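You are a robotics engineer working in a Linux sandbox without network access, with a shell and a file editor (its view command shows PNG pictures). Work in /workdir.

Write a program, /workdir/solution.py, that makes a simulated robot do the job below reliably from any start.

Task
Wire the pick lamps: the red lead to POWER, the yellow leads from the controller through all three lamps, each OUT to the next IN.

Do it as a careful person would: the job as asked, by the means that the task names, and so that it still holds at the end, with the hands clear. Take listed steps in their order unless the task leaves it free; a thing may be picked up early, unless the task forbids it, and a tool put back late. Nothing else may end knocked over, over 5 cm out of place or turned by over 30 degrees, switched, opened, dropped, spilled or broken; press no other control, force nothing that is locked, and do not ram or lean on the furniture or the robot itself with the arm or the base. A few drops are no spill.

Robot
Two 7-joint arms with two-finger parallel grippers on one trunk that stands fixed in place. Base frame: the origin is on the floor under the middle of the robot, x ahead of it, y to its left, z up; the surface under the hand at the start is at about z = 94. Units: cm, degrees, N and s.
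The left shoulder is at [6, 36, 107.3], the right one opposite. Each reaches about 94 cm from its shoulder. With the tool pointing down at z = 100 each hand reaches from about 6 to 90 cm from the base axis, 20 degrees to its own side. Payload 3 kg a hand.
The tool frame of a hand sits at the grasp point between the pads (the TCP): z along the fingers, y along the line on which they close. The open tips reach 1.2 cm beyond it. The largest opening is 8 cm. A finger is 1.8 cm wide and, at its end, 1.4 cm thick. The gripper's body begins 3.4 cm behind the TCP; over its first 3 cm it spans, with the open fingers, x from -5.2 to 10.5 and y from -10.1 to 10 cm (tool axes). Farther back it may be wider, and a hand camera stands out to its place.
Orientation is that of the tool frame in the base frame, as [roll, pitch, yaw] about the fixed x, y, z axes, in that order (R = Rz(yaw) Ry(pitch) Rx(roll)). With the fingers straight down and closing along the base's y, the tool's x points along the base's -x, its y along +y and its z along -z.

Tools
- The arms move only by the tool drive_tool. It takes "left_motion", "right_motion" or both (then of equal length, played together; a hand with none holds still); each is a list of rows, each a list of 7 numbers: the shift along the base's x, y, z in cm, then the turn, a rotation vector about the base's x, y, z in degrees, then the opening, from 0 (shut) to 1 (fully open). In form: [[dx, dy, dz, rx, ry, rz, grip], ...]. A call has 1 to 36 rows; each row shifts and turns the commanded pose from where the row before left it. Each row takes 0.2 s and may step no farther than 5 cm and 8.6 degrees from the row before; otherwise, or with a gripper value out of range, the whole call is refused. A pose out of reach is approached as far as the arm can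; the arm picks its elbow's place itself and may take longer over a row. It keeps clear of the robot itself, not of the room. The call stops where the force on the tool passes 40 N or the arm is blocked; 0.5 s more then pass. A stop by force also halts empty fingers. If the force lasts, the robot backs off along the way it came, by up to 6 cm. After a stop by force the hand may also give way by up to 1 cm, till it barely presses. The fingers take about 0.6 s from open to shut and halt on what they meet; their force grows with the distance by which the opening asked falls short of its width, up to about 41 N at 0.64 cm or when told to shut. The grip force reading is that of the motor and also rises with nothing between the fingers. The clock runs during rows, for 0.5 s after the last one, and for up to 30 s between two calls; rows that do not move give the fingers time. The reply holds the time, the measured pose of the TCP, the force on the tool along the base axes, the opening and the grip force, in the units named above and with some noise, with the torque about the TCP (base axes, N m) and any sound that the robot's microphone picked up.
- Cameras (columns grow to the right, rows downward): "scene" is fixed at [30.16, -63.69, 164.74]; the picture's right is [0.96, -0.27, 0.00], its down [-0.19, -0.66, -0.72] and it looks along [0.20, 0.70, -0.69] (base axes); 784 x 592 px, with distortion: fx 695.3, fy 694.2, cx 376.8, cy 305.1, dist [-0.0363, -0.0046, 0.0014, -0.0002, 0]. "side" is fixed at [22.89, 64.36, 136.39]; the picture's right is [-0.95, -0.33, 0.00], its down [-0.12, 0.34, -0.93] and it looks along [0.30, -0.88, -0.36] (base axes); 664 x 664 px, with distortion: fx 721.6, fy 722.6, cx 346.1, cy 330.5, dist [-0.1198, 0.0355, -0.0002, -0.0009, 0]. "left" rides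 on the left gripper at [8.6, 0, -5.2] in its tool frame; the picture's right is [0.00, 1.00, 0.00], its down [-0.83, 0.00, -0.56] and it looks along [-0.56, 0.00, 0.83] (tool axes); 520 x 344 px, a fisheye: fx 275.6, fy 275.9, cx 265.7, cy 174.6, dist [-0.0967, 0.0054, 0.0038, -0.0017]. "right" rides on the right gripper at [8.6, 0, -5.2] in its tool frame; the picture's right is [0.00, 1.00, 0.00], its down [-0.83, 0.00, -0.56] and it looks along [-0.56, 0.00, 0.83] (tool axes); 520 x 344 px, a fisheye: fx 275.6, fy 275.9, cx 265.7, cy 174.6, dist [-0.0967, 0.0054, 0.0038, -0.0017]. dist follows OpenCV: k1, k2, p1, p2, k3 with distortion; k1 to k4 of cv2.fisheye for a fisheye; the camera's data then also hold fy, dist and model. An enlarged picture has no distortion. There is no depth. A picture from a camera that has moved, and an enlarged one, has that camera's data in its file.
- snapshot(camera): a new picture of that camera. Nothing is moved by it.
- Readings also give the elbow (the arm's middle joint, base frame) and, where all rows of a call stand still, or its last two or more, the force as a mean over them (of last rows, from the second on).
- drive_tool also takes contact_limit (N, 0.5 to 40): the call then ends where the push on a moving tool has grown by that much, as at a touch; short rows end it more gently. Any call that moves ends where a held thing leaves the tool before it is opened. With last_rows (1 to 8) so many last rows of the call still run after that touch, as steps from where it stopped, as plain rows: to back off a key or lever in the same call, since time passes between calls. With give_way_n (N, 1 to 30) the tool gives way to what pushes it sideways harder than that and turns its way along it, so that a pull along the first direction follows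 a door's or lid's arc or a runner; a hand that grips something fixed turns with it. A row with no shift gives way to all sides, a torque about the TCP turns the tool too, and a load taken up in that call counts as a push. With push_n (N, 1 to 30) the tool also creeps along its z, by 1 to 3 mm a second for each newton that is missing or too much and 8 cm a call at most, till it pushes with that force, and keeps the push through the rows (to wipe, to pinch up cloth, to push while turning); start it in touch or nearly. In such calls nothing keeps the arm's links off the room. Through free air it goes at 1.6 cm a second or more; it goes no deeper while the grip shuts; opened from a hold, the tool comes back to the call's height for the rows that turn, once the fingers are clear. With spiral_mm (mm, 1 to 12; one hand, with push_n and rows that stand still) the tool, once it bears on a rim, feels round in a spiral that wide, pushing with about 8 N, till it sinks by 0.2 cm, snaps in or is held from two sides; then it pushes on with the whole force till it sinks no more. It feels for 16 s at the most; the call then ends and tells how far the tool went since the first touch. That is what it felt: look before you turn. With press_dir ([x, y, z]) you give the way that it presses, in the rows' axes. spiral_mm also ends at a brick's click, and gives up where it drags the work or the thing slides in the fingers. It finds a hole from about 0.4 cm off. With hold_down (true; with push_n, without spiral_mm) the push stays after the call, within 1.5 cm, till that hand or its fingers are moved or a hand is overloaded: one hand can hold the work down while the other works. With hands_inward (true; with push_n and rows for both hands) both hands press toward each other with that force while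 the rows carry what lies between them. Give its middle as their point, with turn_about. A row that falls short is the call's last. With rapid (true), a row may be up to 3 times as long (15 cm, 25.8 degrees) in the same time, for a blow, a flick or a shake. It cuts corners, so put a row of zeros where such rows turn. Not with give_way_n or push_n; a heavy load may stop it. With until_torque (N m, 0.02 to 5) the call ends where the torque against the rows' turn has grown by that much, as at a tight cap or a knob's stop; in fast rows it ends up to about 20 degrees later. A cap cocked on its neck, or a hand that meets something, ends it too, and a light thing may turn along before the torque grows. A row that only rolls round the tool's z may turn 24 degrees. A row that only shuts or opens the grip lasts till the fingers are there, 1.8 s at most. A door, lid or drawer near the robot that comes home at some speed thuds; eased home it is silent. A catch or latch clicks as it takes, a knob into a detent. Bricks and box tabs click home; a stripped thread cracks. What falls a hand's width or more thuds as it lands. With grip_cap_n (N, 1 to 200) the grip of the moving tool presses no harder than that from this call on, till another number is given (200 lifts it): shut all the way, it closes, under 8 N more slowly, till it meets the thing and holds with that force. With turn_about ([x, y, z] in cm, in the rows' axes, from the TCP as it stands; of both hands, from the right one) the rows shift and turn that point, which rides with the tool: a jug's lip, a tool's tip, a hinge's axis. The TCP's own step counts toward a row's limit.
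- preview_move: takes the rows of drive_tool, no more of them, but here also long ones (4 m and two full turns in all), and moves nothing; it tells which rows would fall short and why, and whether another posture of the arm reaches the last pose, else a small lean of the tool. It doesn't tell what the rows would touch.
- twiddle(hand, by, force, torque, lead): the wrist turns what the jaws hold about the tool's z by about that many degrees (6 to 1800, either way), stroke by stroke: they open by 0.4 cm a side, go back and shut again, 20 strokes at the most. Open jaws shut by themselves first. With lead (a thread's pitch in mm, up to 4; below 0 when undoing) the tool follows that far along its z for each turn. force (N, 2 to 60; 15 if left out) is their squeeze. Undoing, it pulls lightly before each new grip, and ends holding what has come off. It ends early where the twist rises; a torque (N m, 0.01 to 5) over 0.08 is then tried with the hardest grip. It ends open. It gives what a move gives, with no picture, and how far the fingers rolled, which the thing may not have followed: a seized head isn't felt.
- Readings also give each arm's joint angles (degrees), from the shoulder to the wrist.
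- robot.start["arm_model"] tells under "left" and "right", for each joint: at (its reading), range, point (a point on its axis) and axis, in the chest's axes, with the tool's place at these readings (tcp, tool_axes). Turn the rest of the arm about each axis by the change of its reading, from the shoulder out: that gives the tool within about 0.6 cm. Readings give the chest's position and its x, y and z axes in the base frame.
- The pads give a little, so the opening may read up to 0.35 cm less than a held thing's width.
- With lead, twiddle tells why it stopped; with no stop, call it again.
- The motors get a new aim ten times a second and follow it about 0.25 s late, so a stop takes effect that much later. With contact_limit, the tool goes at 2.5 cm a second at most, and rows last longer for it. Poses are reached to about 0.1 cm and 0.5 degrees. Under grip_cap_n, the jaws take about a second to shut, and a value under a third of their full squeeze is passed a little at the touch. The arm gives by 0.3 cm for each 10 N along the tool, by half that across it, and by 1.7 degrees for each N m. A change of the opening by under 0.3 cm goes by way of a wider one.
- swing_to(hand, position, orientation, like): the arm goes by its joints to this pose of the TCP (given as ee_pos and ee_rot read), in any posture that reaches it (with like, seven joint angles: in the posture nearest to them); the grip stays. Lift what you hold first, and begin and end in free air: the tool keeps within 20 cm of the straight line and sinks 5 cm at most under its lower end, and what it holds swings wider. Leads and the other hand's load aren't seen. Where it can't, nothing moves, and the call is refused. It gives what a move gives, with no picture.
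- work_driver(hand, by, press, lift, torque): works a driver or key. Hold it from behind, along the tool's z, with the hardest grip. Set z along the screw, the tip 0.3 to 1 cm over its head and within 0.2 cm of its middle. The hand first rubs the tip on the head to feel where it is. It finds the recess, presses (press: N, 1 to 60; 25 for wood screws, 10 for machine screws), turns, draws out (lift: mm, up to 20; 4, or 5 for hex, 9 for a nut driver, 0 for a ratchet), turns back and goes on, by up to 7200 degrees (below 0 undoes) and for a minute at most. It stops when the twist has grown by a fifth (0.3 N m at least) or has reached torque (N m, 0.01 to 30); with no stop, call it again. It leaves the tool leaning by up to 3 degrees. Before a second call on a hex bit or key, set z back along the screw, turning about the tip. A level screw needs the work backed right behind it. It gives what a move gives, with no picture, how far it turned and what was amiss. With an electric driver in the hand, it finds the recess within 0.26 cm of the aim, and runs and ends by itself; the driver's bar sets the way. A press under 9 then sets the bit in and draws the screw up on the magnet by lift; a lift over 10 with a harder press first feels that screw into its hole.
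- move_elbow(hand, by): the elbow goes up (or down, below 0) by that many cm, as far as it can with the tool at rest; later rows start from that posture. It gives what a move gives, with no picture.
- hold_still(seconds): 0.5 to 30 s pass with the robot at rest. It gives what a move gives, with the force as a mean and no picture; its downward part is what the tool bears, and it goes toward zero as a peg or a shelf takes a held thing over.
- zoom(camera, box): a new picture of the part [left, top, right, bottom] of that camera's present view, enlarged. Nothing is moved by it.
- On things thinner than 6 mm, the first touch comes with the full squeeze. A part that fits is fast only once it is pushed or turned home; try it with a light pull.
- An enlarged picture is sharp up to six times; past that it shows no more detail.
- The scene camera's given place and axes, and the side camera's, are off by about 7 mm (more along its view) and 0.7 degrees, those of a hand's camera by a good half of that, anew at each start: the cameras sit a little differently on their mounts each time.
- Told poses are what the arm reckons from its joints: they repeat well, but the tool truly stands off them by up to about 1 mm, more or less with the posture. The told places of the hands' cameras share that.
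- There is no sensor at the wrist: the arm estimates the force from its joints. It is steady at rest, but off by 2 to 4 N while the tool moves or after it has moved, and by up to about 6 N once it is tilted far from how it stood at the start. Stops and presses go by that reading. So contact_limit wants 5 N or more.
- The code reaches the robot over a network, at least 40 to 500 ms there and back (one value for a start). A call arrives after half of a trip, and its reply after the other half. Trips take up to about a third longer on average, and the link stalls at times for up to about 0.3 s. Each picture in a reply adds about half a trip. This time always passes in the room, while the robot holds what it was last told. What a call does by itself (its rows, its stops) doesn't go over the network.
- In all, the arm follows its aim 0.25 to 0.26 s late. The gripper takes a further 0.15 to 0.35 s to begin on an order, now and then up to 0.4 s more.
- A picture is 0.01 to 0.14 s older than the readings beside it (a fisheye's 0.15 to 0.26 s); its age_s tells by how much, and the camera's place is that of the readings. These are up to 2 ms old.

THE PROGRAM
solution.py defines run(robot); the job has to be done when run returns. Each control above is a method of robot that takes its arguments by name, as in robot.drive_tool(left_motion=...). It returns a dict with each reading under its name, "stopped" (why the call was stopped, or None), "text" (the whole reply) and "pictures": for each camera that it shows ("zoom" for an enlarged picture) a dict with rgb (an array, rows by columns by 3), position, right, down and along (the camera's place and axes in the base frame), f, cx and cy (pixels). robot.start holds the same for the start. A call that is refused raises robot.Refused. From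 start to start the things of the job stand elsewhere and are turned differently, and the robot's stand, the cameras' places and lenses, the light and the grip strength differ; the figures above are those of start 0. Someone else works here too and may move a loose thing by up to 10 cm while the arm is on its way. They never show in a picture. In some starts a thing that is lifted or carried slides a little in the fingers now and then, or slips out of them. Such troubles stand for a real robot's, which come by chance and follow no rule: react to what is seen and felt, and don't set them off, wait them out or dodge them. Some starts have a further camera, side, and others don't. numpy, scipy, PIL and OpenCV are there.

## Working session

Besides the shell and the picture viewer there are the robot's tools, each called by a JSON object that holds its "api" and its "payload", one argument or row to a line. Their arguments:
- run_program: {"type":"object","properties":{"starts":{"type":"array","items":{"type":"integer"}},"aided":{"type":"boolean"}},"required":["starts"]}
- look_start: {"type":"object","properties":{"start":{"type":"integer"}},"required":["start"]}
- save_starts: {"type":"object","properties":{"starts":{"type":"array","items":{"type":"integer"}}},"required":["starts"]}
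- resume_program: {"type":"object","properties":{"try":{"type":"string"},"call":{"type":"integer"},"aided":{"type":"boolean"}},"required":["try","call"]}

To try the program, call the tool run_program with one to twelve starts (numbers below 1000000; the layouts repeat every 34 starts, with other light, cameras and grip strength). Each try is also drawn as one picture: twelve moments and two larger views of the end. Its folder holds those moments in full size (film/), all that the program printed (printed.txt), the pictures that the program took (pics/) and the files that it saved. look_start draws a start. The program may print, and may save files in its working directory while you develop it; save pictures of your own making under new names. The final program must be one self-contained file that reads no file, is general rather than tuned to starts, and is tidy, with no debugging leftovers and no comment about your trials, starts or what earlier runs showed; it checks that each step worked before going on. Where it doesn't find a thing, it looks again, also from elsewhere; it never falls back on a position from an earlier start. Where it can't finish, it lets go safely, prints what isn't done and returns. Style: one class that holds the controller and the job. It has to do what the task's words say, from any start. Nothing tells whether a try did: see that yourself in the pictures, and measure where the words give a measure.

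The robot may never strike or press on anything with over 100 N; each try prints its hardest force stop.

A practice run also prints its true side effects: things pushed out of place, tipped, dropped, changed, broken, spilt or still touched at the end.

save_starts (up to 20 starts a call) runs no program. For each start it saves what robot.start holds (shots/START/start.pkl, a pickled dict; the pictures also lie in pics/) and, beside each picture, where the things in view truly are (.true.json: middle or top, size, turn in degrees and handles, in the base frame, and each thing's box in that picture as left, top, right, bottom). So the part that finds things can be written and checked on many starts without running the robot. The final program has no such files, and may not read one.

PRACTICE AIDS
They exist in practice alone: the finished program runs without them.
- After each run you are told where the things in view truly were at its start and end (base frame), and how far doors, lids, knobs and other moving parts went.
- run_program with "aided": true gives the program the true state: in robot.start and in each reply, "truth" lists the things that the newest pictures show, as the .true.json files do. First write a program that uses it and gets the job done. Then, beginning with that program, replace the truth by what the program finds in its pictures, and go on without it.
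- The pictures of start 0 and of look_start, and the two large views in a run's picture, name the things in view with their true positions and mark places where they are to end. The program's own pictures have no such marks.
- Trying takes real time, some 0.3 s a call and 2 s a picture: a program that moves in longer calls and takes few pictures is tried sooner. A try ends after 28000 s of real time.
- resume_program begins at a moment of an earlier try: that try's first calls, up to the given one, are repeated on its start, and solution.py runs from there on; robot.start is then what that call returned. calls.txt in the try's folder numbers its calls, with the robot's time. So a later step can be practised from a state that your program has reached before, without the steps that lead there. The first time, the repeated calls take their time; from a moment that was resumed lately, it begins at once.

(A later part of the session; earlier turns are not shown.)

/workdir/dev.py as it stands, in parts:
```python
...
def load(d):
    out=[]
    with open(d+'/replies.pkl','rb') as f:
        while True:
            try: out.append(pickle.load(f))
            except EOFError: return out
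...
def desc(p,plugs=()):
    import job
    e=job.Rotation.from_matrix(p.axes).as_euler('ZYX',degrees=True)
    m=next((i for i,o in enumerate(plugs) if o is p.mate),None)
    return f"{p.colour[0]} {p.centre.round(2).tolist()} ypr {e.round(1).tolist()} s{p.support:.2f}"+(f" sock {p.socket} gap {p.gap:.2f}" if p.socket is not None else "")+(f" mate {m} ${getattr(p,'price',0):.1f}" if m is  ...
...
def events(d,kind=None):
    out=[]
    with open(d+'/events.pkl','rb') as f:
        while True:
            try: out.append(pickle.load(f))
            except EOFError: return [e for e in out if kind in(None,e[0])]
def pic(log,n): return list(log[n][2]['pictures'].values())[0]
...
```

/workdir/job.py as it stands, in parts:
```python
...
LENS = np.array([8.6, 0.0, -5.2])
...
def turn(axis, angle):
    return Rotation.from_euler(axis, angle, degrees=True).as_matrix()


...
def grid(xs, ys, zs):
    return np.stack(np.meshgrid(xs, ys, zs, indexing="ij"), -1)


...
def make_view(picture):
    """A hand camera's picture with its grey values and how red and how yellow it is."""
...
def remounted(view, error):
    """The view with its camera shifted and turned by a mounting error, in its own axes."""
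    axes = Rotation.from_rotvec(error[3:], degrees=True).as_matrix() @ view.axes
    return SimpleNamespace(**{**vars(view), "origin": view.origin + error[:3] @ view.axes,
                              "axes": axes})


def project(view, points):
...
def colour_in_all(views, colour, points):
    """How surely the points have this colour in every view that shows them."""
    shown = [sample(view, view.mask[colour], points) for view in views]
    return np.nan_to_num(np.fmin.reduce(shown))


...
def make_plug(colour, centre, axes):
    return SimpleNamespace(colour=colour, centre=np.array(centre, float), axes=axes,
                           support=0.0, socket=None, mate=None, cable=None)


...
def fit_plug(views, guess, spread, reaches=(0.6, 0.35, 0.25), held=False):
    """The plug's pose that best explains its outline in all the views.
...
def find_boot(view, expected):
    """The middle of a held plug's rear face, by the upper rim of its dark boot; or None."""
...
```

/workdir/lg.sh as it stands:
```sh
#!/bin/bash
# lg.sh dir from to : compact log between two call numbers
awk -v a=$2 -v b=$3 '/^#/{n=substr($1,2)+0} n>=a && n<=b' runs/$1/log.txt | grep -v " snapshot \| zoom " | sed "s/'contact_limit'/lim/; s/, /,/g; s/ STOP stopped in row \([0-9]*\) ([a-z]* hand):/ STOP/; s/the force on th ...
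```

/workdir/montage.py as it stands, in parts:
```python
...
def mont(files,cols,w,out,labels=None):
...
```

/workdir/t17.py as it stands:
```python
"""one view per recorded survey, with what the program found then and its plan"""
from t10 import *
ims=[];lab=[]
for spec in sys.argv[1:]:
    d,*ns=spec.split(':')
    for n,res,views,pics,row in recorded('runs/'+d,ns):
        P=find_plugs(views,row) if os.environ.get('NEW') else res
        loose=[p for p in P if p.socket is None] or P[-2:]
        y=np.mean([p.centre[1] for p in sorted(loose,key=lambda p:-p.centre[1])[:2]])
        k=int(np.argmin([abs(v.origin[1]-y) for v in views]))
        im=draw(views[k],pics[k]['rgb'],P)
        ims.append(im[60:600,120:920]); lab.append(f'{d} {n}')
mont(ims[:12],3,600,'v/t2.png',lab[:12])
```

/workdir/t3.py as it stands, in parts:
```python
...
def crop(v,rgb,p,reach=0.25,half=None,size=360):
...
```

```bash
cd /workdir && ./lg.sh 017_start146 58 75; ./lg.sh 017_start146 95 108 | tail -22; ./lg.sh 017_start2 160 180
```

```text
#59 survey l d[-0.0,16.06,-0.04] -> [54.25,14.31,116.01] [179.9,-13.8,-179.7] F[-0.7,0.6,-0.3] op 2.81 t108.8
     P 0 r [62.71,11.03,97.6] ypr [-0.8,-0.2,-0.6] s0.88 sock 0 gap 0.08
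     P 1 y [62.73,4.68,97.6] ypr [-0.4,0.1,0.2] s0.88 sock 1 gap 0.08 mate 4 $3.0
     P 2 y [56.52,-26.13,94.95] ypr [17.7,-0.6,0.4] s0.99
     P 3 y [59.85,-18.24,94.94] ypr [3.7,0.1,-1.3] s0.88 mate 5 $3.3
     P 4 y [58.29,-3.96,94.84] ypr [-16.6,-0.4,1.0] s0.85 mate 1 $3.0
     P 5 y [59.28,-10.38,94.84] ypr [0.3,0.6,-4.8] s0.81 mate 3 $3.3
     GRASP y [58.29,-3.96,94.84] ypr [-16.6,-0.4,1.0] s0.85 -> cost 0.0 yaw -17 open 2.8 ahead 0.95 below 1.10
     GRASP y [58.29,-3.96,94.84] ypr [-16.6,-0.4,1.0] s0.85 -> cost 0.0 yaw -17 open 2.8 ahead 0.95 below 1.10
#61 take l d[3.13,-18.0,-13.57] -> [57.4,-3.71,102.47] [179.9,27.3,163.4] F[0.9,-2.2,0.1] op 2.81 t115.6 cpu 4.0
     GRASP y [58.33,-3.86,94.83] ypr [-17.5,-0.8,-0.1] s0.85 -> cost 0.0 yaw -17 open 2.8 ahead 0.95 below 1.10
#63 close_on l d[0.02,0.13,-3.04] -> [57.39,-3.54,99.39] [-179.8,27.7,162.7] F[0.5,0.4,0.1] op 2.81 t117.7
#64 close_on l d[0.03,-0.04,-3.46] {lim: 8}-> [57.45,-3.6,95.95] [179.7,27.9,162.4] F[1.1,-0.5,0.2] op 2.81 t121.3
#65 close_on l d[0.0,0.0,0.0] -> [57.46,-3.6,95.94] [179.7,27.9,162.0] F[0.4,-1.0,-0.3] op 1.51 t122.8
#66 plug_in l d[0.0,0.0,4.74] -> [57.42,-3.55,100.66] [179.7,27.8,162.0] F[0.5,-0.6,1.0] op 1.51 t124.4
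#67 plug_in l d[1.27,1.43,0.04] -> [58.71,-2.14,100.7] [-179.9,27.2,-179.6] F[2.1,-1.2,-1.7] op 1.51 t125.8
#68 find_hole l d[-0.02,0.02,-3.1] -> [58.65,-2.13,97.59] [179.9,26.8,180.0] F[2.3,-1.0,0.3] op 1.51 t127.7
     HELD y [59.6,-2.11,96.54] ypr [0.0,-2.4,0.0] s0.72 vs expected [-0.0,0.02,0.05]
     HOLE 2 [-0.0,0.05,0.05]
#70 plug_in l d[1.74,0.04,1.02] -> [60.43,-2.08,98.58] [-179.9,27.1,-179.4] F[1.4,-2.2,-1.3] op 1.51 t129.8
#71 push_home l d[2.66,0.01,0.0] {lim: 16}-> [61.84,-2.11,98.64] [-180.0,26.6,-179.5] F[1.2,-1.3,-0.4] op 1.51 t133.6 STOP touch
     TEXT heard: snap
     HOME True [0.06,0.02,0.06] room 0.48
#72 let_go l d[0.0,0.0,0.0] -> [61.87,-2.06,98.66] [-179.9,27.0,-179.5] F[2.3,-1.2,-0.9] op 2.81 t135.0
#73 let_go l d[-0.7,-0.0,7.0] -> [61.23,-2.01,105.61] [-179.9,27.0,-179.5] F[2.0,-0.2,0.1] op 2.81 t136.4
#74 survey l d[-6.89,0.32,10.39] -> [54.37,-1.78,116.04] [180.0,-13.9,-179.8] F[-0.7,0.5,-1.9] op 2.81 t138.8
#95 close_on r d[0.03,0.09,-3.01] -> [58.27,-10.31,99.44] [-179.7,27.3,-175.9] F[-1.5,-1.6,1.3] op 2.83 t176.0
#96 close_on r d[0.05,-0.0,-3.55] {lim: 8}-> [58.3,-10.37,95.74] [179.9,26.9,-176.1] F[0.7,-2.8,1.2] op 2.83 t179.7
#97 close_on r d[0.0,0.0,0.0] -> [58.3,-10.37,95.74] [179.9,26.9,-176.2] F[0.4,-1.6,1.4] op 1.51 t181.3
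#98 plug_in r d[0.0,0.0,4.96] -> [58.31,-10.32,100.68] [179.9,26.9,-176.2] F[-0.6,-1.9,0.7] op 1.51 t182.9
#99 plug_in r d[0.37,1.73,0.02] -> [58.67,-8.6,100.77] [179.8,27.0,179.7] F[-0.4,-2.6,-0.8] op 1.51 t184.0
#100 find_hole r d[0.01,0.01,-3.17] -> [58.7,-8.6,97.59] [179.7,27.0,179.7] F[-0.7,-1.9,1.5] op 1.51 t185.8
     HELD y [59.65,-8.58,96.68] ypr [-0.1,0.5,0.3] s0.67 vs expected [0.0,0.02,0.19]
     HOLE 3 [0.0,0.05,0.03]
#102 plug_in r d[1.67,0.03,0.94] -> [60.4,-8.59,98.48] [-179.5,27.6,-179.9] F[-2.6,-1.5,0.2] op 1.51 t187.9
#103 push_home r d[2.67,-0.01,0.0] {lim: 16}-> [61.82,-8.51,98.52] [-179.5,27.3,-179.9] F[-2.5,-1.5,1.4] op 1.51 t191.5 STOP touch
     TEXT heard: snap
     HOME True [0.06,-0.05,0.01] room 0.42
#104 let_go r d[0.0,0.0,0.0] -> [61.88,-8.6,98.53] [-179.9,27.6,179.9] F[-0.7,-1.2,1.8] op 2.83 t193.1
#105 let_go r d[-0.7,0.0,7.0] -> [61.15,-8.58,105.41] [-179.9,27.6,179.9] F[0.0,-1.9,-0.4] op 2.83 t194.5
#106 survey r d[-9.81,4.66,14.59] -> [51.4,-3.94,120.11] [-179.6,-13.8,-180.0] F[-0.1,-2.4,-1.1] op 2.83 t196.8
#108 survey r d[-0.1,-15.98,-0.11] -> [51.27,-19.89,119.96] [179.8,-14.1,179.8] F[0.4,-1.4,-1.2] op 2.83 t199.3
#160 let_go r d[0.0,0.0,0.0] -> [56.95,-11.73,98.62] [180.0,25.6,-179.9] F[0.0,1.1,-0.3] op 2.82 t273.8
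#161 let_go r d[-0.7,0.0,7.0] -> [56.22,-11.77,105.61] [180.0,25.6,-179.9] F[2.7,0.8,-0.9] op 2.82 t274.9
#162 survey r d[-9.87,4.58,14.39] -> [46.29,-7.18,119.97] [-179.8,-14.0,-179.8] F[1.2,-0.6,-0.7] op 2.82 t277.1
#164 survey r d[0.03,-16.01,0.03] -> [46.33,-23.19,120.03] [-179.9,-14.1,179.7] F[1.0,1.5,-0.8] op 2.82 t279.1
     P 0 r [57.64,21.18,97.59] ypr [0.5,0.0,-0.2] s0.85 sock 0 gap 0.26
     P 1 y [57.83,14.8,97.59] ypr [0.3,0.4,-0.0] s0.88 sock 1 gap 0.06 mate 2 $0.4
     P 2 y [57.79,7.89,97.58] ypr [0.8,0.4,0.3] s0.88 sock 2 gap 0.08 mate 1 $0.4
     P 3 y [57.79,1.52,97.58] ypr [0.4,0.3,0.6] s0.87 sock 3 gap 0.08 mate 4 $-1.5
     P 4 y [57.65,-5.41,97.56] ypr [0.5,0.3,0.3] s0.86 sock 4 gap 0.20 mate 3 $-1.5
     P 5 y [57.62,-11.88,97.59] ypr [-0.2,-0.3,-0.5] s0.87 sock 5 gap 0.22 mate 6 $3.2
     P 6 y [55.57,-18.25,94.79] ypr [4.9,0.1,1.2] s0.77 mate 5 $3.2
     GRASP y [57.62,-11.88,97.59] ypr [-0.2,-0.3,-0.5] s0.87 sock 5 gap 0.22 -> cost 0.0 yaw -0 open 2.8 ahead 0.95 below 1.10
#166 take r d[10.34,11.31,-14.84] -> [56.69,-11.94,105.2] [179.7,27.2,179.9] F[2.7,-0.2,-0.9] op 2.82 t285.0 cpu 3.6
     GRASP y [57.83,-11.76,97.51] ypr [-1.5,0.8,-1.2] s0.87 sock 5 gap 0.22 -> cost 0.0 yaw -2 open 2.8 ahead 0.95 below 1.10
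#168 close_on r d[0.19,0.2,-3.09] -> [56.86,-11.67,102.17] [179.8,27.2,178.2] F[3.2,1.3,1.1] op 2.82 t286.9
#169 close_on r d[0.02,-0.07,-3.56] {lim: 8}-> [56.88,-11.75,98.56] [-179.6,27.2,178.5] F[1.2,2.7,-0.6] op 2.82 t290.4
#170 close_on r d[0.0,0.0,0.0] -> [56.87,-11.71,98.53] [-179.6,27.2,178.6] F[1.9,0.6,-1.2] op 1.54 t291.8
#171 press_home r d[1.02,-0.0,0.0] {lim: 18}-> [56.89,-11.69,98.56] [-179.4,26.6,178.7] F[-2.4,-1.2,0.3] op 1.52 t293.4 STOP touch
#172 let_go r d[0.0,0.0,0.0] -> [56.89,-11.69,98.55] [-179.4,26.6,178.8] F[1.9,0.9,-1.4] op 2.82 t295.2
#173 let_go r d[-0.7,0.0,7.0] -> [56.27,-11.75,105.53] [-179.9,27.0,178.6] F[0.9,0.4,-1.3] op 2.82 t296.4
Trying PRESS 5 0.22 True
#174 survey r d[-9.92,4.56,14.47] -> [46.31,-7.12,119.99] [-179.8,-13.9,-179.9] F[0.9,-1.3,0.2] op 2.82 t298.5
#176 survey r d[0.01,-16.07,0.01] -> [46.34,-23.23,119.96] [-179.9,-13.9,179.6] F[1.1,1.2,0.4] op 2.82 t300.6
     P 0 r [57.66,21.2,97.59] ypr [1.0,-0.1,-0.1] s0.88 sock 0 gap 0.24
     P 1 y [57.81,14.83,97.59] ypr [0.5,0.3,-0.0] s0.89 sock 1 gap 0.08 mate 2 $3.3
     P 2 y [57.83,7.92,97.59] ypr [0.7,0.2,0.4] s0.88 sock 2 gap 0.05 mate 1 $3.3
     P 3 y [57.79,1.56,97.59] ypr [0.4,0.3,0.4] s0.85 sock 3 gap 0.08 mate 4 $-1.2
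     P 4 y [57.61,-5.39,97.57] ypr [0.4,0.1,0.8] s0.85 sock 4 gap 0.24 mate 3 $-1.2
     P 5 y [57.65,-11.8,97.59] ypr [-0.9,-0.1,-0.6] s0.85 sock 5 gap 0.19 mate 6 $3.1
     P 6 y [55.53,-18.24,94.79] ypr [4.6,0.0,0.1] s0.78 mate 5 $3.1
     GRASP y [55.53,-18.24,94.79] ypr [4.6,0.0,0.1] s0.78 -> cost 0.0 yaw 5 open 2.8 ahead 0.95 below 1.10
     GRASP y [55.53,-18.24,94.79] ypr [4.6,0.0,0.1] s0.78 -> cost 0.0 yaw 5 open 2.8 ahead 0.95 below 1.10
#178 take r d[8.25,4.91,-17.57] -> [54.58,-18.32,102.41] [-180.0,26.8,-175.4] F[0.6,2.1,-1.1] op 2.82 t306.7 cpu 3.8
     GRASP y [55.59,-18.14,94.79] ypr [4.4,0.2,-0.2] s0.78 -> cost 0.0 yaw 4 open 2.8 ahead 0.95 below 1.10
#180 close_on r d[0.06,0.11,-3.02] -> [54.62,-18.13,99.36] [-180.0,26.8,-175.4] F[1.6,0.9,1.1] op 2.82 t308.3
```

```bash
cd /workdir && python t17.py 017_start498:16:88:105:122:126:136:142:163:184:201 017_start2:126:148; ./lg.sh 017_start498 126 164 | grep -v " P " | cut -c1-150
```

```text
     GRASP y [54.3,-12.78,94.91] ypr [-67.0,2.5,4.1] s0.69 -> cost 934.3 yaw -42 open 3.4 ahead 1.20 below 1.30
     TUG y [54.3,-12.78,94.91] ypr [-67.0,2.5,4.1] s0.69 -> cost 5.6 at [52.4,-8.31,95.49] pt 4 yaw -30 spin 27 turn 67 open 1.6
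#127 draw_out r d[6.02,14.97,-17.95] -> [52.36,-8.3,102.01] [179.9,11.9,150.6] F[-0.3,0.1,1.0] op 1.66 t257.2 cpu 4.1
#128 close_on r d[0.04,-0.01,-3.02] -> [52.45,-8.23,98.97] [179.9,12.0,150.3] F[0.9,-0.7,0.7] op 1.66 t258.5
#129 close_on r d[-0.05,-0.08,-3.48] {lim: 8}-> [52.4,-8.35,95.71] [179.9,12.0,150.3] F[-0.4,0.1,2.8] op 1.66 t262.5 STOP touch
#130 close_on r d[0.0,0.0,0.0] -> [52.45,-8.33,95.8] [179.9,12.0,150.3] F[0.6,2.5,4.4] op 0.0 t264.2
#131 let_go r d[0.0,0.0,0.0] -> [52.43,-8.37,95.77] [-179.9,12.1,150.3] F[-0.2,2.7,3.4] op 1.6 t265.6
#132 let_go r d[-0.7,0.0,7.0] -> [51.74,-8.41,102.66] [180.0,12.0,150.4] F[-0.3,2.5,0.6] op 1.6 t267.1
Trying again: the jaws did not close on the cable.
Trying TUG 5 False
#133 survey r d[-2.39,6.15,13.34] -> [49.36,-2.26,116.01] [-179.6,-13.9,179.8] F[0.1,0.6,1.2] op 1.6 t269.6
#135 survey r d[-0.03,-16.0,-0.01] -> [49.27,-18.27,116.02] [179.7,-13.8,179.8] F[-1.6,2.0,2.2] op 1.6 t272.6
     GRASP y [54.13,-13.4,94.85] ypr [-55.9,-1.9,1.6] s0.71 -> cost 4.0 yaw -31 open 3.4 ahead 0.95 below 1.10
     GRASP y [54.13,-13.4,94.85] ypr [-55.9,-1.9,1.6] s0.71 -> cost 4.0 yaw -31 open 3.4 ahead 0.95 below 1.10
#137 take r d[4.22,5.48,-13.57] -> [53.5,-12.8,102.42] [-179.8,28.5,149.2] F[0.9,0.7,1.8] op 3.39 t280.2 cpu 4.4
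     GRASP y [54.34,-13.4,94.85] ypr [-56.1,-1.0,4.7] s0.71 -> cost 13.2 yaw -31 open 3.4 ahead 1.20 below 1.10
Trying again: there is no room for the fingers.
#139 survey r d[-9.16,0.54,20.58] -> [44.31,-12.26,122.95] [-179.9,-13.6,179.9] F[0.1,-1.0,1.3] op 3.39 t284.2
#141 survey r d[0.01,-16.0,0.05] -> [44.29,-28.25,122.99] [-180.0,-14.1,-180.0] F[0.7,-0.5,2.6] op 3.39 t286.8
     GRASP y [54.21,-13.32,94.85] ypr [-54.7,0.8,3.9] s0.72 -> cost 3.9 yaw -30 open 3.4 ahead 0.95 below 1.10
     GRASP y [54.21,-13.32,94.85] ypr [-54.7,0.8,3.9] s0.72 -> cost 3.9 yaw -30 open 3.4 ahead 0.95 below 1.10
#143 take r d[9.27,15.53,-20.54] -> [53.54,-12.7,102.45] [-180.0,27.0,150.4] F[0.4,1.1,1.3] op 3.39 t294.2 cpu 4.2
     GRASP y [54.36,-13.35,94.87] ypr [-52.4,0.3,11.4] s0.72 -> cost 3.9 yaw -27 open 4.2 ahead 0.95 below 1.10
#145 close_on r d[0.24,0.1,-2.98] -> [53.79,-12.64,99.54] [-179.9,27.0,152.8] F[-0.4,0.8,2.4] op 4.19 t297.2
#146 close_on r d[-0.01,0.04,-3.57] {lim: 8}-> [53.83,-12.58,95.93] [179.8,27.0,152.2] F[-0.3,-0.1,1.5] op 4.19 t301.1
#147 close_on r d[0.0,0.0,0.0] -> [53.82,-12.57,95.92] [179.8,26.9,152.2] F[0.3,0.2,1.5] op 1.54 t302.9
#148 plug_in r d[0.0,0.0,4.79] -> [53.75,-12.57,100.69] [179.7,26.9,152.3] F[-1.1,0.6,1.8] op 1.54 t304.6
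#149 plug_in r d[-0.06,0.75,0.01] -> [53.65,-11.82,100.65] [-179.7,27.4,179.9] F[2.0,1.7,0.8] op 1.54 t306.3
#150 find_hole r d[0.04,0.0,-3.05] -> [53.72,-11.79,97.7] [179.8,27.4,-180.0] F[0.8,0.9,1.6] op 1.54 t308.2
     HELD None
#152 find_hole r d[-0.83,-0.03,-0.3] -> [52.96,-11.89,97.33] [180.0,27.1,179.7] F[2.5,0.8,1.8] op 1.54 t310.6
     HELD None
#154 find_hole r d[-1.57,0.07,0.07] -> [51.29,-11.8,97.4] [179.9,27.6,180.0] F[0.7,0.2,0.8] op 1.54 t313.2
     HELD None
     HOLE 5 None
#156 put_down r d[-0.9,0.01,0.6] -> [50.39,-11.85,97.98] [-179.7,26.9,-179.9] F[2.0,1.0,0.1] op 1.54 t315.2
#157 put_down r d[-0.0,0.06,-1.98] {lim: 7}-> [50.47,-11.72,96.05] [179.8,27.6,179.9] F[0.9,1.9,2.9] op 1.54 t316.8
#158 let_go r d[0.0,0.0,0.0] -> [50.46,-11.71,96.05] [179.8,27.5,179.9] F[0.5,1.7,2.4] op 2.85 t318.4
#159 let_go r d[-0.7,0.0,7.0] -> [49.78,-11.7,102.98] [179.8,27.5,179.9] F[1.1,2.1,-0.6] op 2.85 t319.8
Trying again: the plug could not be aimed as it was held.
#160 survey r d[-1.45,-4.56,14.02] -> [48.31,-16.3,117.03] [179.9,-13.8,179.8] F[0.5,1.4,1.4] op 2.85 t322.3
#162 survey r d[0.0,-15.96,-0.03] -> [48.22,-32.21,116.99] [-179.8,-14.0,179.8] F[-0.9,1.3,1.3] op 2.85 t325.0
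     GRASP y [53.16,-12.76,94.99] ypr [-29.8,1.2,6.3] s0.93 -> cost 0.0 yaw -30 open 2.8 ahead 0.95 below 1.10
     GRASP y [53.16,-12.76,94.99] ypr [-29.8,1.2,6.3] s0.93 -> cost 0.0 yaw -30 open 2.8 ahead 0.95 below 1.10
#164 take r d[4.12,19.92,-14.4] -> [52.42,-12.28,102.58] [180.0,26.9,150.2] F[0.0,0.8,1.5] op 2.85 t332.2 cpu 4.0
```

View /workdir/v/t2.png

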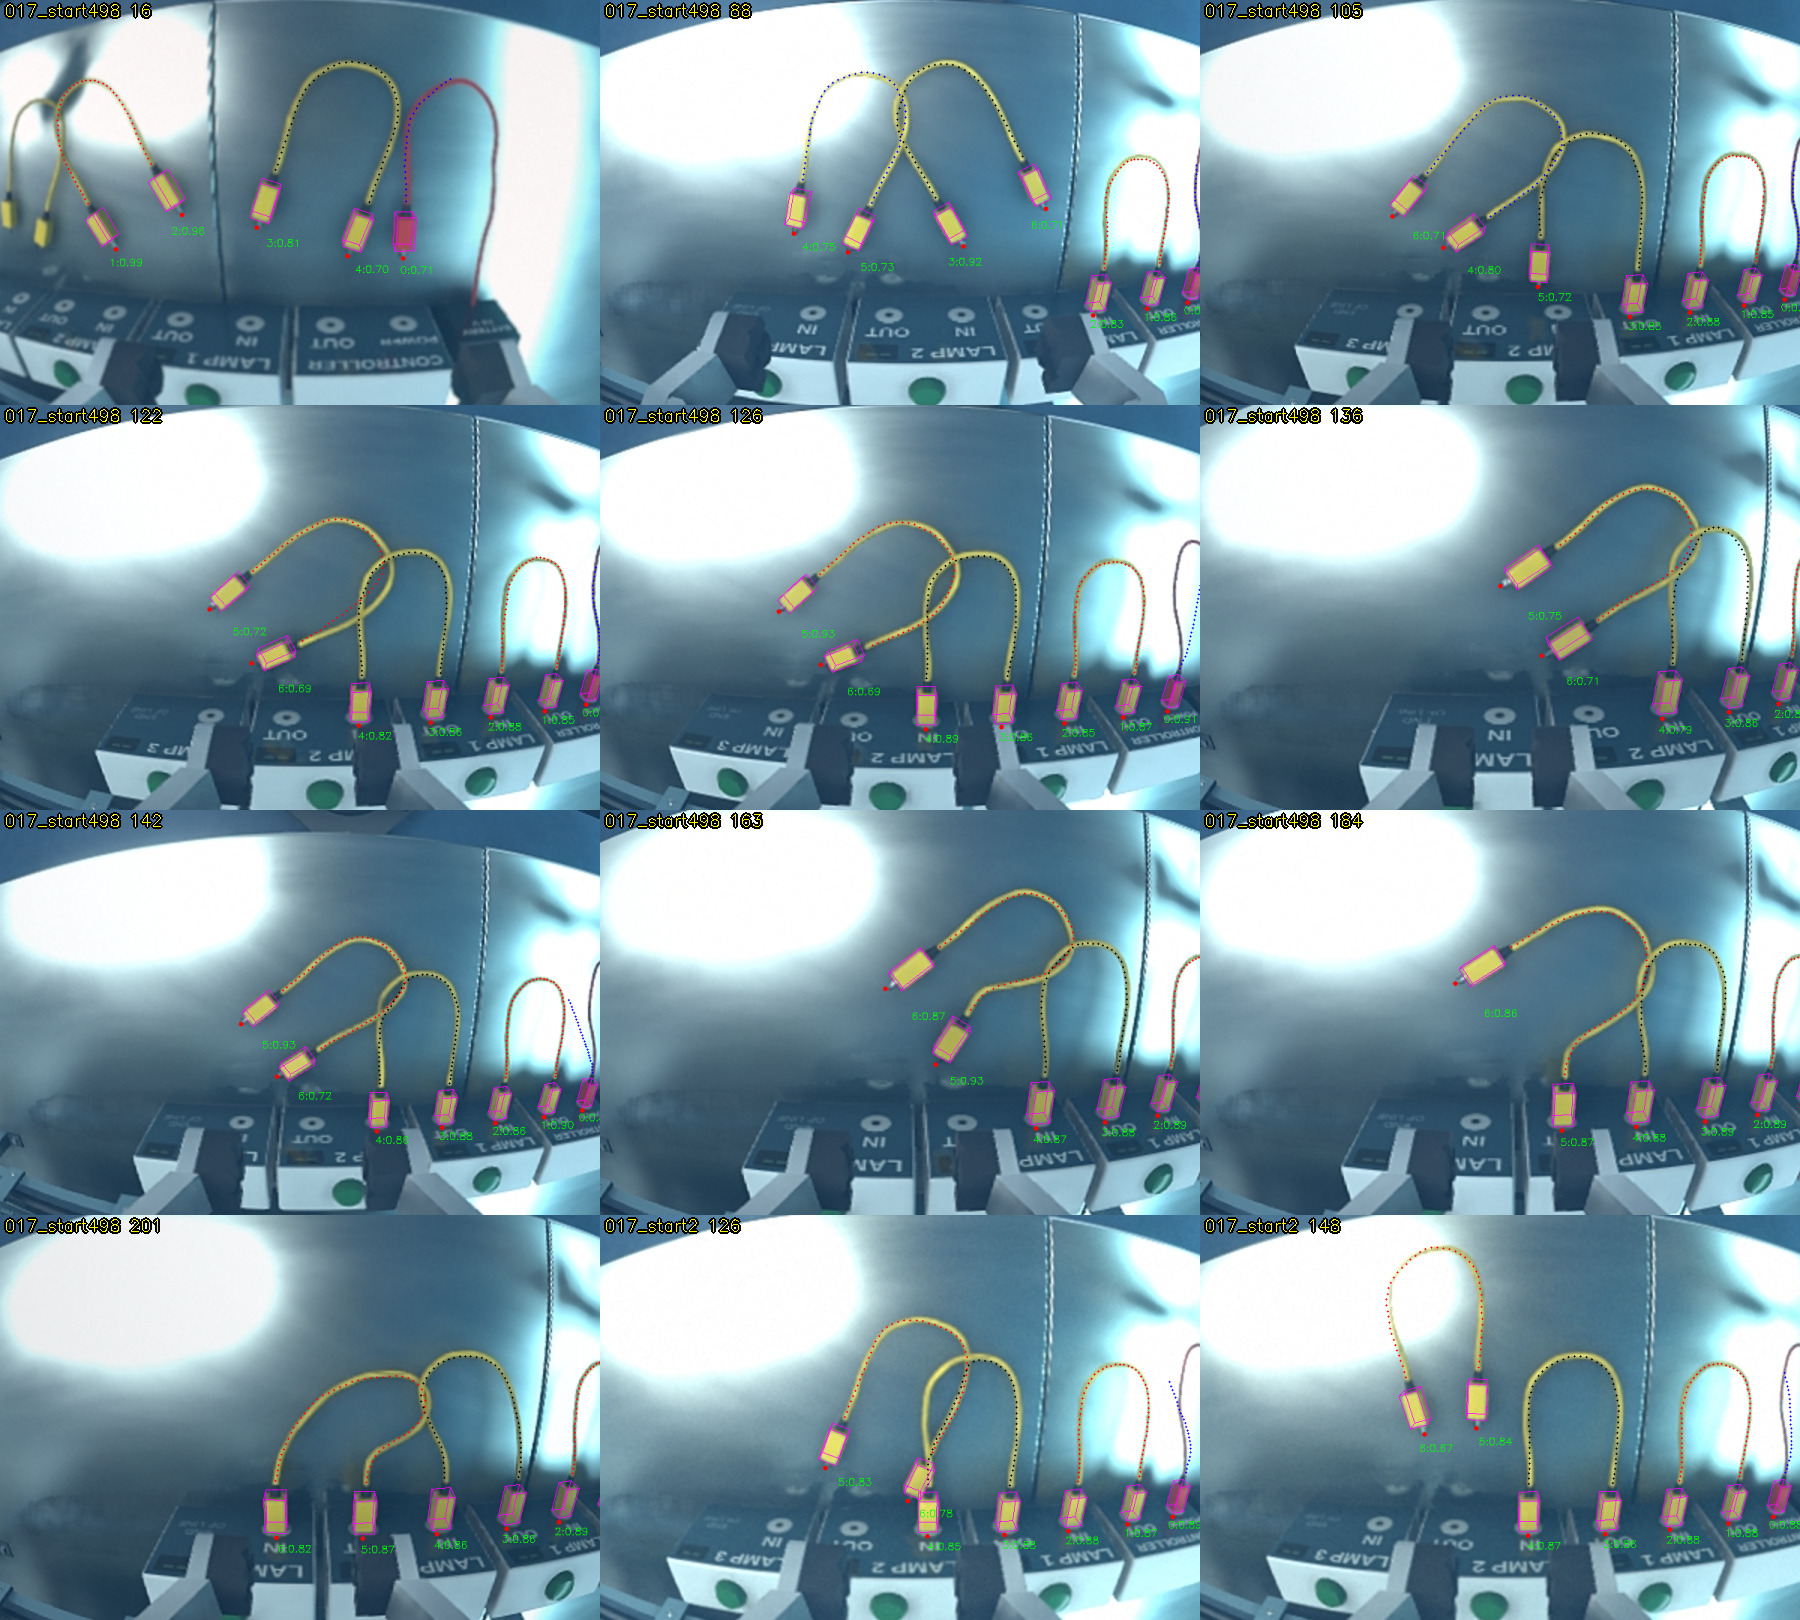

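```bash
cd /workdir && cat t18.py; python - <<'E'
import dev,numpy as np,cv2
from PIL import Image
log=dev.load('runs/017_start498')
ims=[dev.pic(log,n)['rgb'] for n in range(140,200) if log[n][0]=='zoom']
print(len(ims),ims[0].shape)
Image.fromarray(np.hstack([cv2.resize(i,(400,400)) for i in ims[:5]])).save('v/a.png')
E
```

```text
"""in-hand fits again on recorded pictures: depth and height left over at the snap"""
from t10 import *
import glob,re,job
from multiprocessing import Pool
def one(d):
    log=dev.load(d); out=[]; L=open(d+'/log.txt').read()
    ev=dev.events(d,'fit_held_plug')
    for k,(name,n,res,args,mount,row) in enumerate(ev):
        if k and n-ev[k-1][1]<8: continue
        m=next((i for i in range(n,min(n+8,len(log))) if 'snap' in str(log[i][2].get('heard'))),None)
        if m is None: continue
        h=log[n][1]['camera']; v=view_at(log,n,mount,False) if False else None
        q=log[n-1][2]; pos=np.array(q[h+'_ee_pos']); ax=Rotation.from_euler('xyz',q[h+'_ee_rot'],degrees=True).as_matrix()
        v=remounted(make_view({**dev.pic(log,n),'position':pos+ax@LENS}),mount)
        p=fit_held_plug(v,args[0])
        if p is None or abs(p.axes[2,0])>.055:
            g=fit_plug([v],args[0],(0.25,0.3,0.8,1,20,1.5),(.4,.25,.12),True); print(d,n,desc(g),'|',p and desc(p),'|',desc(res))
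            cv2.imwrite(f'v/h_{d[14:]}_{n}.png',crop(v,dev.pic(log,n)['rgb'],p or g,reach=.2,half=140,size=380))
        if p is None: continue
        R=[]
        for an in (0,45,90,135,180):
            rs=np.arange(.2,.7,.01); c=colour_in_all([v],p.colour,p.centre+np.column_stack([0*rs-1.5,rs*np.cos(np.radians(an)),rs*np.sin(np.radians(an))])@p.axes.T); R.append(rs[np.argmax(c>.5)])
        q=log[m][2]; pos2=np.array(q[h+'_ee_pos']); ax2=Rotation.from_euler('xyz',q[h+'_ee_rot'],degrees=True).as_matrix()
        c=pos2+ax2@((p.centre-pos)@ax); s=row.sockets[np.argmin(abs(row.sockets[:,1]-c[1]))]
        out.append([c[0]+1.5-s[0],*((p.centre-args[0].centre)@args[0].axes)[1:],np.degrees(np.arcsin(p.axes[2,0])),p.support,*R])
    return out
np.set_printoptions(suppress=True)
if __name__=='__main__':
    A=np.array(sum(Pool(2).map(one,glob.glob('runs/%s_*'%(sys.argv[1:]+['016'])[0])),[]))
    print(len(A),'mean',A.mean(0).round(2),'\nsd',A.std(0).round(2),'\nmin',A.min(0).round(2),'\nmax',A.max(0).round(2))
7 (520, 520, 3)
```

View /workdir/v/a.png

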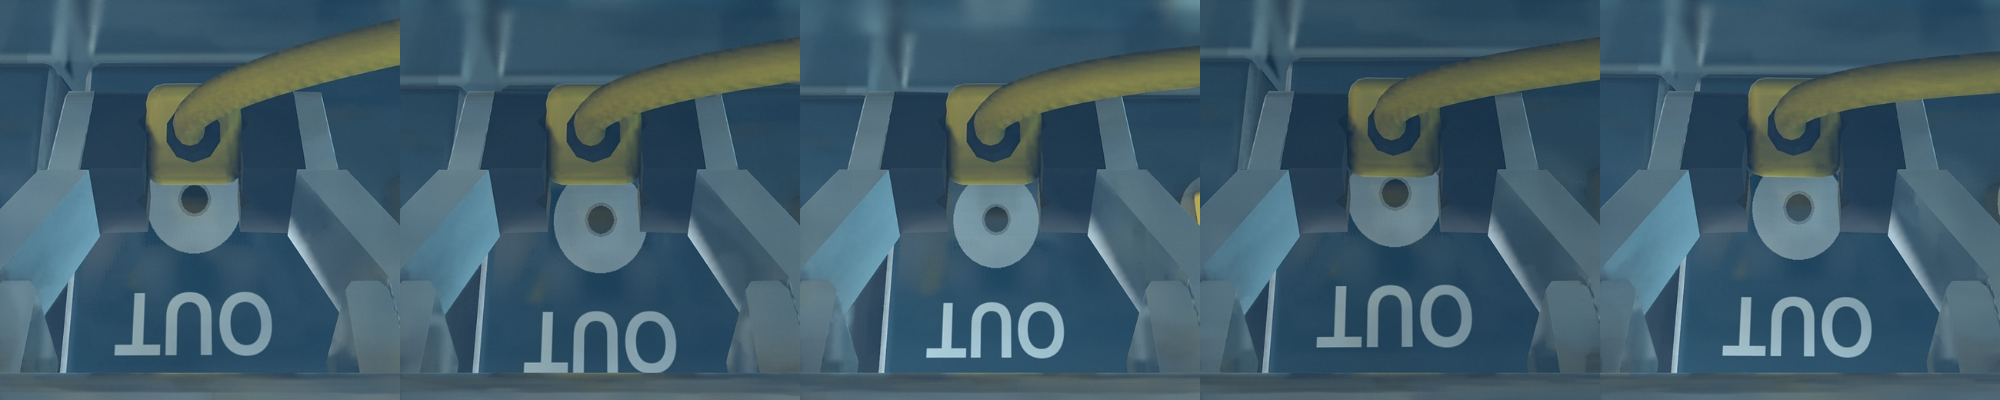

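```bash
cd /workdir && cat > t19.py <<'E'
from t10 import *
import job
d=sys.argv[1]
log=dev.load(d)
ims=[]
for name,n,res,args,mount,row in dev.events(d,'fit_held_plug'):
    if str(n) not in sys.argv[2:]: continue
    h=log[n][1]['camera']; q=log[n-1][2]; pos=np.array(q[h+'_ee_pos']); ax=Rotation.from_euler('xyz',q[h+'_ee_rot'],degrees=True).as_matrix()
    v=remounted(make_view({**dev.pic(log,n),'position':pos+ax@LENS}),mount)
    e=args[0]; rear=find_boot(v,e); print(n,'rear',None if rear is None else ((rear-e.centre)@e.axes).round(2))
    if rear is None: rear=e.centre-1.5*e.axes[:,0]
    for pitch in (0,-6,6):
        axes=e.axes@turn('y',pitch); g=make_plug(e.colour,rear+1.5*axes[:,0],axes)
        p=fit_plug([v],g,(0.02,0.02,0.02,1,20,1.5),(.3,.2,.12),held=True)
        above=grid((-1.5,1.5),(-.4,0,.4),[.9])@p.axes.T
        print('   ',pitch,desc(p),colour_in_all([v],p.colour,p.centre+above).mean((1,2)).round(2))
        if pitch==0: ims+=[crop(v,dev.pic(log,n)['rgb'],p,reach=.12,half=110,size=440)]
    x,y=project(v,p.centre).astype(int); ims+=[cv2.resize(np.dstack([v.mask[e.colour][max(y-110,0):y+110,x-110:x+110]*255]*3).astype(np.uint8),(440,440))]
mont(ims,4,440,'v/t2.png',None)
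E
python t19.py runs/017_start498 151 153 172 174
```

```text
151 rear [-1.5   0.02  0.58]
    0 y [54.62, -11.77, 96.79] ypr [0.0, 15.0, 0.0] s0.00 [0. 1.]
    -6 y [54.62, -11.77, 96.78] ypr [0.0, 15.1, 0.0] s0.00 [0. 1.]
    6 y [54.62, -11.77, 96.78] ypr [0.0, 15.1, 0.0] s0.00 [0. 1.]
153 rear [-1.5  -0.    0.58]
    0 y [53.86, -11.9, 96.41] ypr [-0.4, 15.1, -0.2] s0.00 [0. 1.]
    -6 y [53.86, -11.9, 96.42] ypr [-0.4, 15.0, -0.1] s0.00 [0. 1.]
    6 y [53.86, -11.9, 96.41] ypr [-0.4, 15.1, -0.2] s0.00 [0. 1.]
172 rear [-1.5   0.02  0.44]
    0 y [54.61, -11.76, 96.68] ypr [0.3, 13.6, 0.3] s0.00 [0. 1.]
    -6 y [54.61, -11.76, 96.68] ypr [0.5, 13.6, 0.2] s0.00 [0. 1.]
    6 y [54.61, -11.76, 96.68] ypr [0.3, 13.6, 0.2] s0.00 [0. 1.]
174 rear [-1.5   0.02  0.46]
    0 y [53.78, -11.81, 96.36] ypr [-0.4, 13.3, -0.2] s0.00 [0. 1.]
    -6 y [53.78, -11.82, 96.37] ypr [-0.5, 13.2, -0.4] s0.00 [0. 1.]
    6 y [53.79, -11.82, 96.37] ypr [-0.4, 13.2, -0.3] s0.00 [0. 1.]
```

View /workdir/v/t2.png

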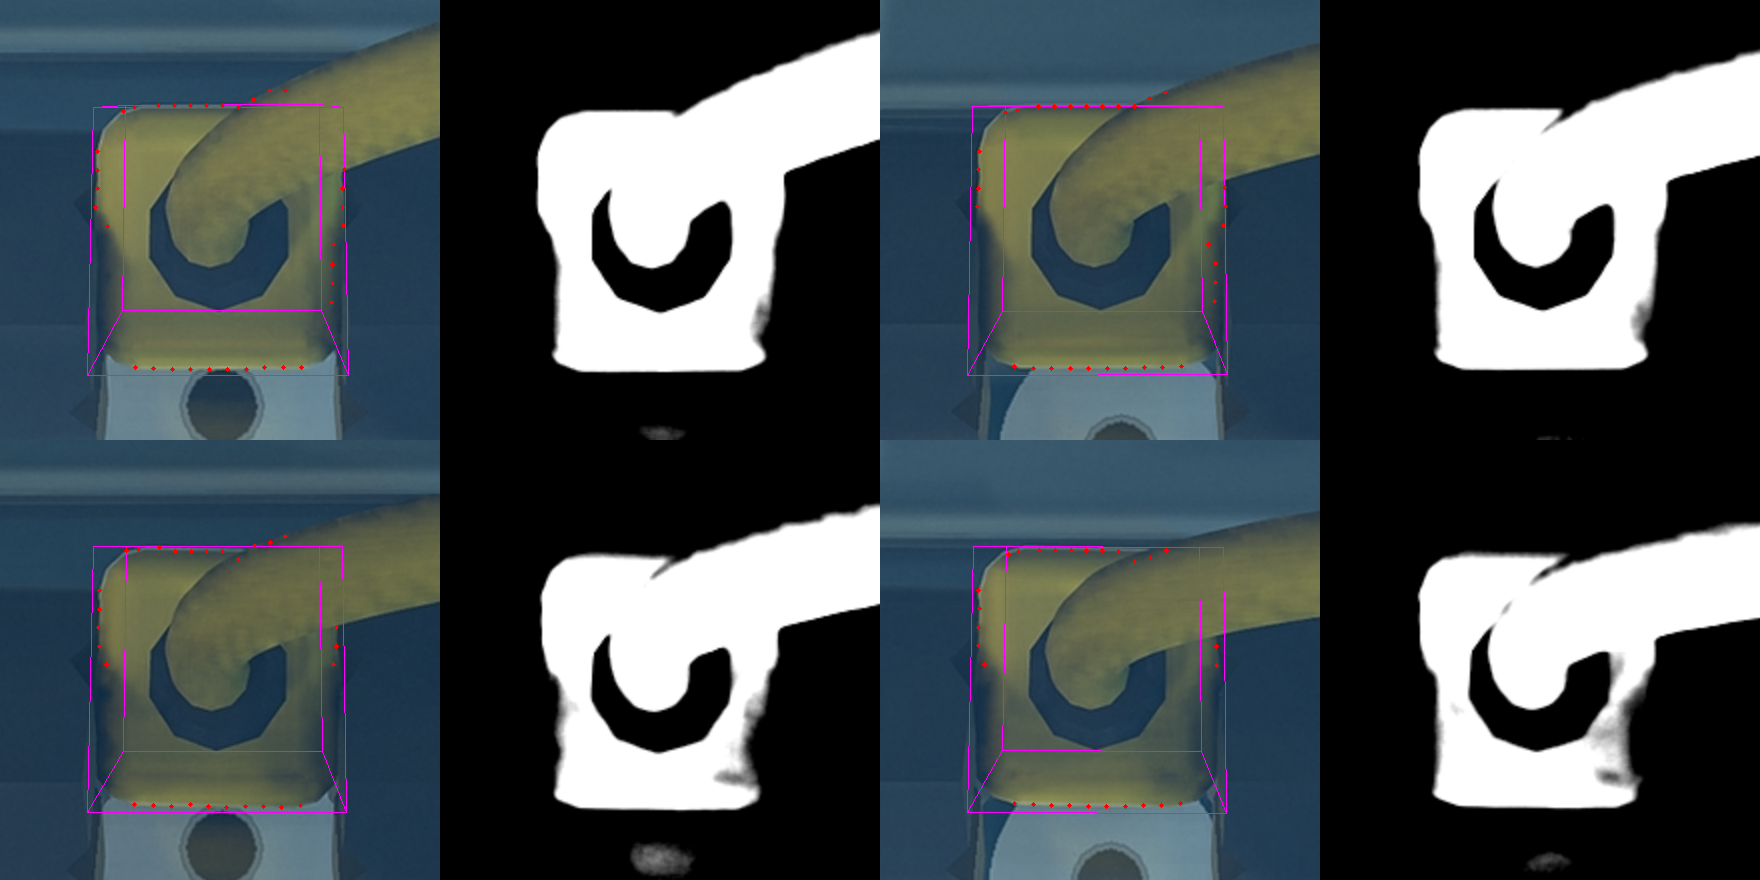

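```bash
cd /workdir && ./lg.sh 017_start498 164 184 | grep -v " P " | cut -c1-150; grep -h HELD runs/017_*/log.txt | awk '{print}' | sed 's/.*ypr//' | awk -F'[][, ]+' '{print $3, $5, $(NF-1)}' | sort -n | awk 'NR<=6{print} {a[NR]=$0} END{print "..."; for(i=NR-12;i<=NR;i++)print a[i]}'
```

```text
#164 take r d[4.12,19.92,-14.4] -> [52.42,-12.28,102.58] [180.0,26.9,150.2] F[0.0,0.8,1.5] op 2.85 t332.2 cpu 4.0
     GRASP y [53.17,-12.72,94.97] ypr [-28.1,2.1,5.1] s0.93 -> cost 0.0 yaw -28 open 2.8 ahead 0.95 below 1.10
#166 close_on r d[-0.09,0.01,-3.01] -> [52.35,-12.32,99.52] [-179.9,26.9,152.0] F[-0.3,-0.2,0.8] op 2.85 t334.7
#167 close_on r d[-0.02,0.05,-3.45] {lim: 8}-> [52.39,-12.29,96.09] [-179.9,26.9,152.0] F[0.4,1.5,2.1] op 2.85 t338.4
#168 close_on r d[0.0,0.0,0.0] -> [52.35,-12.28,96.09] [-180.0,27.2,152.0] F[0.1,0.9,1.5] op 1.57 t340.1
#169 plug_in r d[0.0,0.0,4.64] -> [52.33,-12.31,100.69] [180.0,27.2,151.9] F[0.5,1.1,0.6] op 1.54 t341.8
#170 plug_in r d[1.36,0.49,0.01] -> [53.71,-11.8,100.68] [-179.9,29.0,179.9] F[-1.0,0.4,0.1] op 1.54 t343.5
#171 find_hole r d[-0.02,-0.02,-3.08] -> [53.7,-11.8,97.7] [179.6,29.1,179.9] F[0.1,1.1,0.6] op 1.54 t345.3
     HELD None
#173 find_hole r d[-0.81,-0.02,-0.3] -> [52.87,-11.83,97.36] [-179.6,29.4,179.8] F[0.2,1.4,0.5] op 1.54 t347.6
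     HELD None
#175 find_hole r d[-1.48,0.01,0.04] -> [51.39,-11.87,97.36] [179.6,29.1,179.9] F[0.8,1.7,1.4] op 1.54 t349.9
     HELD y [52.32,-11.85,96.42] ypr [0.1,10.3,0.2] s0.59 vs expected [-0.02,0.02,0.17]
     HOLE 5 [0.0,0.0,0.0]
#177 plug_in r d[3.87,0.03,0.99] -> [55.32,-11.81,98.41] [180.0,39.3,179.9] F[-1.1,2.1,1.7] op 1.54 t353.0
#178 push_home r d[2.64,-0.0,0.0] {lim: 16}-> [56.73,-11.79,98.36] [-179.7,39.1,-179.9] F[-2.6,1.4,-0.8] op 1.54 t356.7 STOP touch
     TEXT heard: snap
     HOME True [0.03,-0.05,-0.0] room 1.15
#179 let_go r d[0.0,0.0,0.0] -> [56.73,-11.8,98.36] [-179.7,39.1,-179.9] F[-1.3,2.0,-1.5] op 2.75 t358.1
#180 let_go r d[-0.7,0.0,7.0] -> [56.12,-11.76,105.37] [-179.7,39.0,-179.9] F[0.7,0.2,-1.3] op 2.75 t359.6
#181 survey r d[-7.79,-4.5,11.63] -> [48.32,-16.26,117.02] [179.9,-13.5,-180.0] F[-0.7,0.6,-0.8] op 2.75 t362.5
#183 survey r d[-0.01,-16.0,-0.02] -> [48.33,-32.27,117.04] [-179.9,-14.2,179.6] F[-0.8,2.3,1.3] op 2.75 t365.3
     GRASP y [47.46,-18.08,94.8] ypr [-58.1,-0.8,3.9] s0.86 -> cost 0.4 yaw -50 open 2.8 ahead 0.95 below 1.10
     GRASP y [47.46,-18.08,94.8] ypr [-58.1,-0.8,3.9] s0.86 -> cost 0.4 yaw -50 open 2.8 ahead 0.95 below 1.10
-5.8 s0.73 0.05
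-3.9 s0.64 0.04
-2.6 s0.68 0.18
-2.4 s0.72 0.05
-1.9 s0.70 0.05
-1.5 s0.64 0.0
...
0.7 s0.57 0.13
0.7 s0.57 0.14
0.8 s0.70 0.09
0.9 s0.53 0.04
0.9 s0.58 0.1
1.1 s0.44 0.07
1.3 s0.48 0.1
1.3 s0.61 0.08
1.4 s0.65 0.11
1.4 s0.66 0.12
1.5 s0.67 0.1
3.3 s0.66 -0.02
10.3 s0.59 0.17
```

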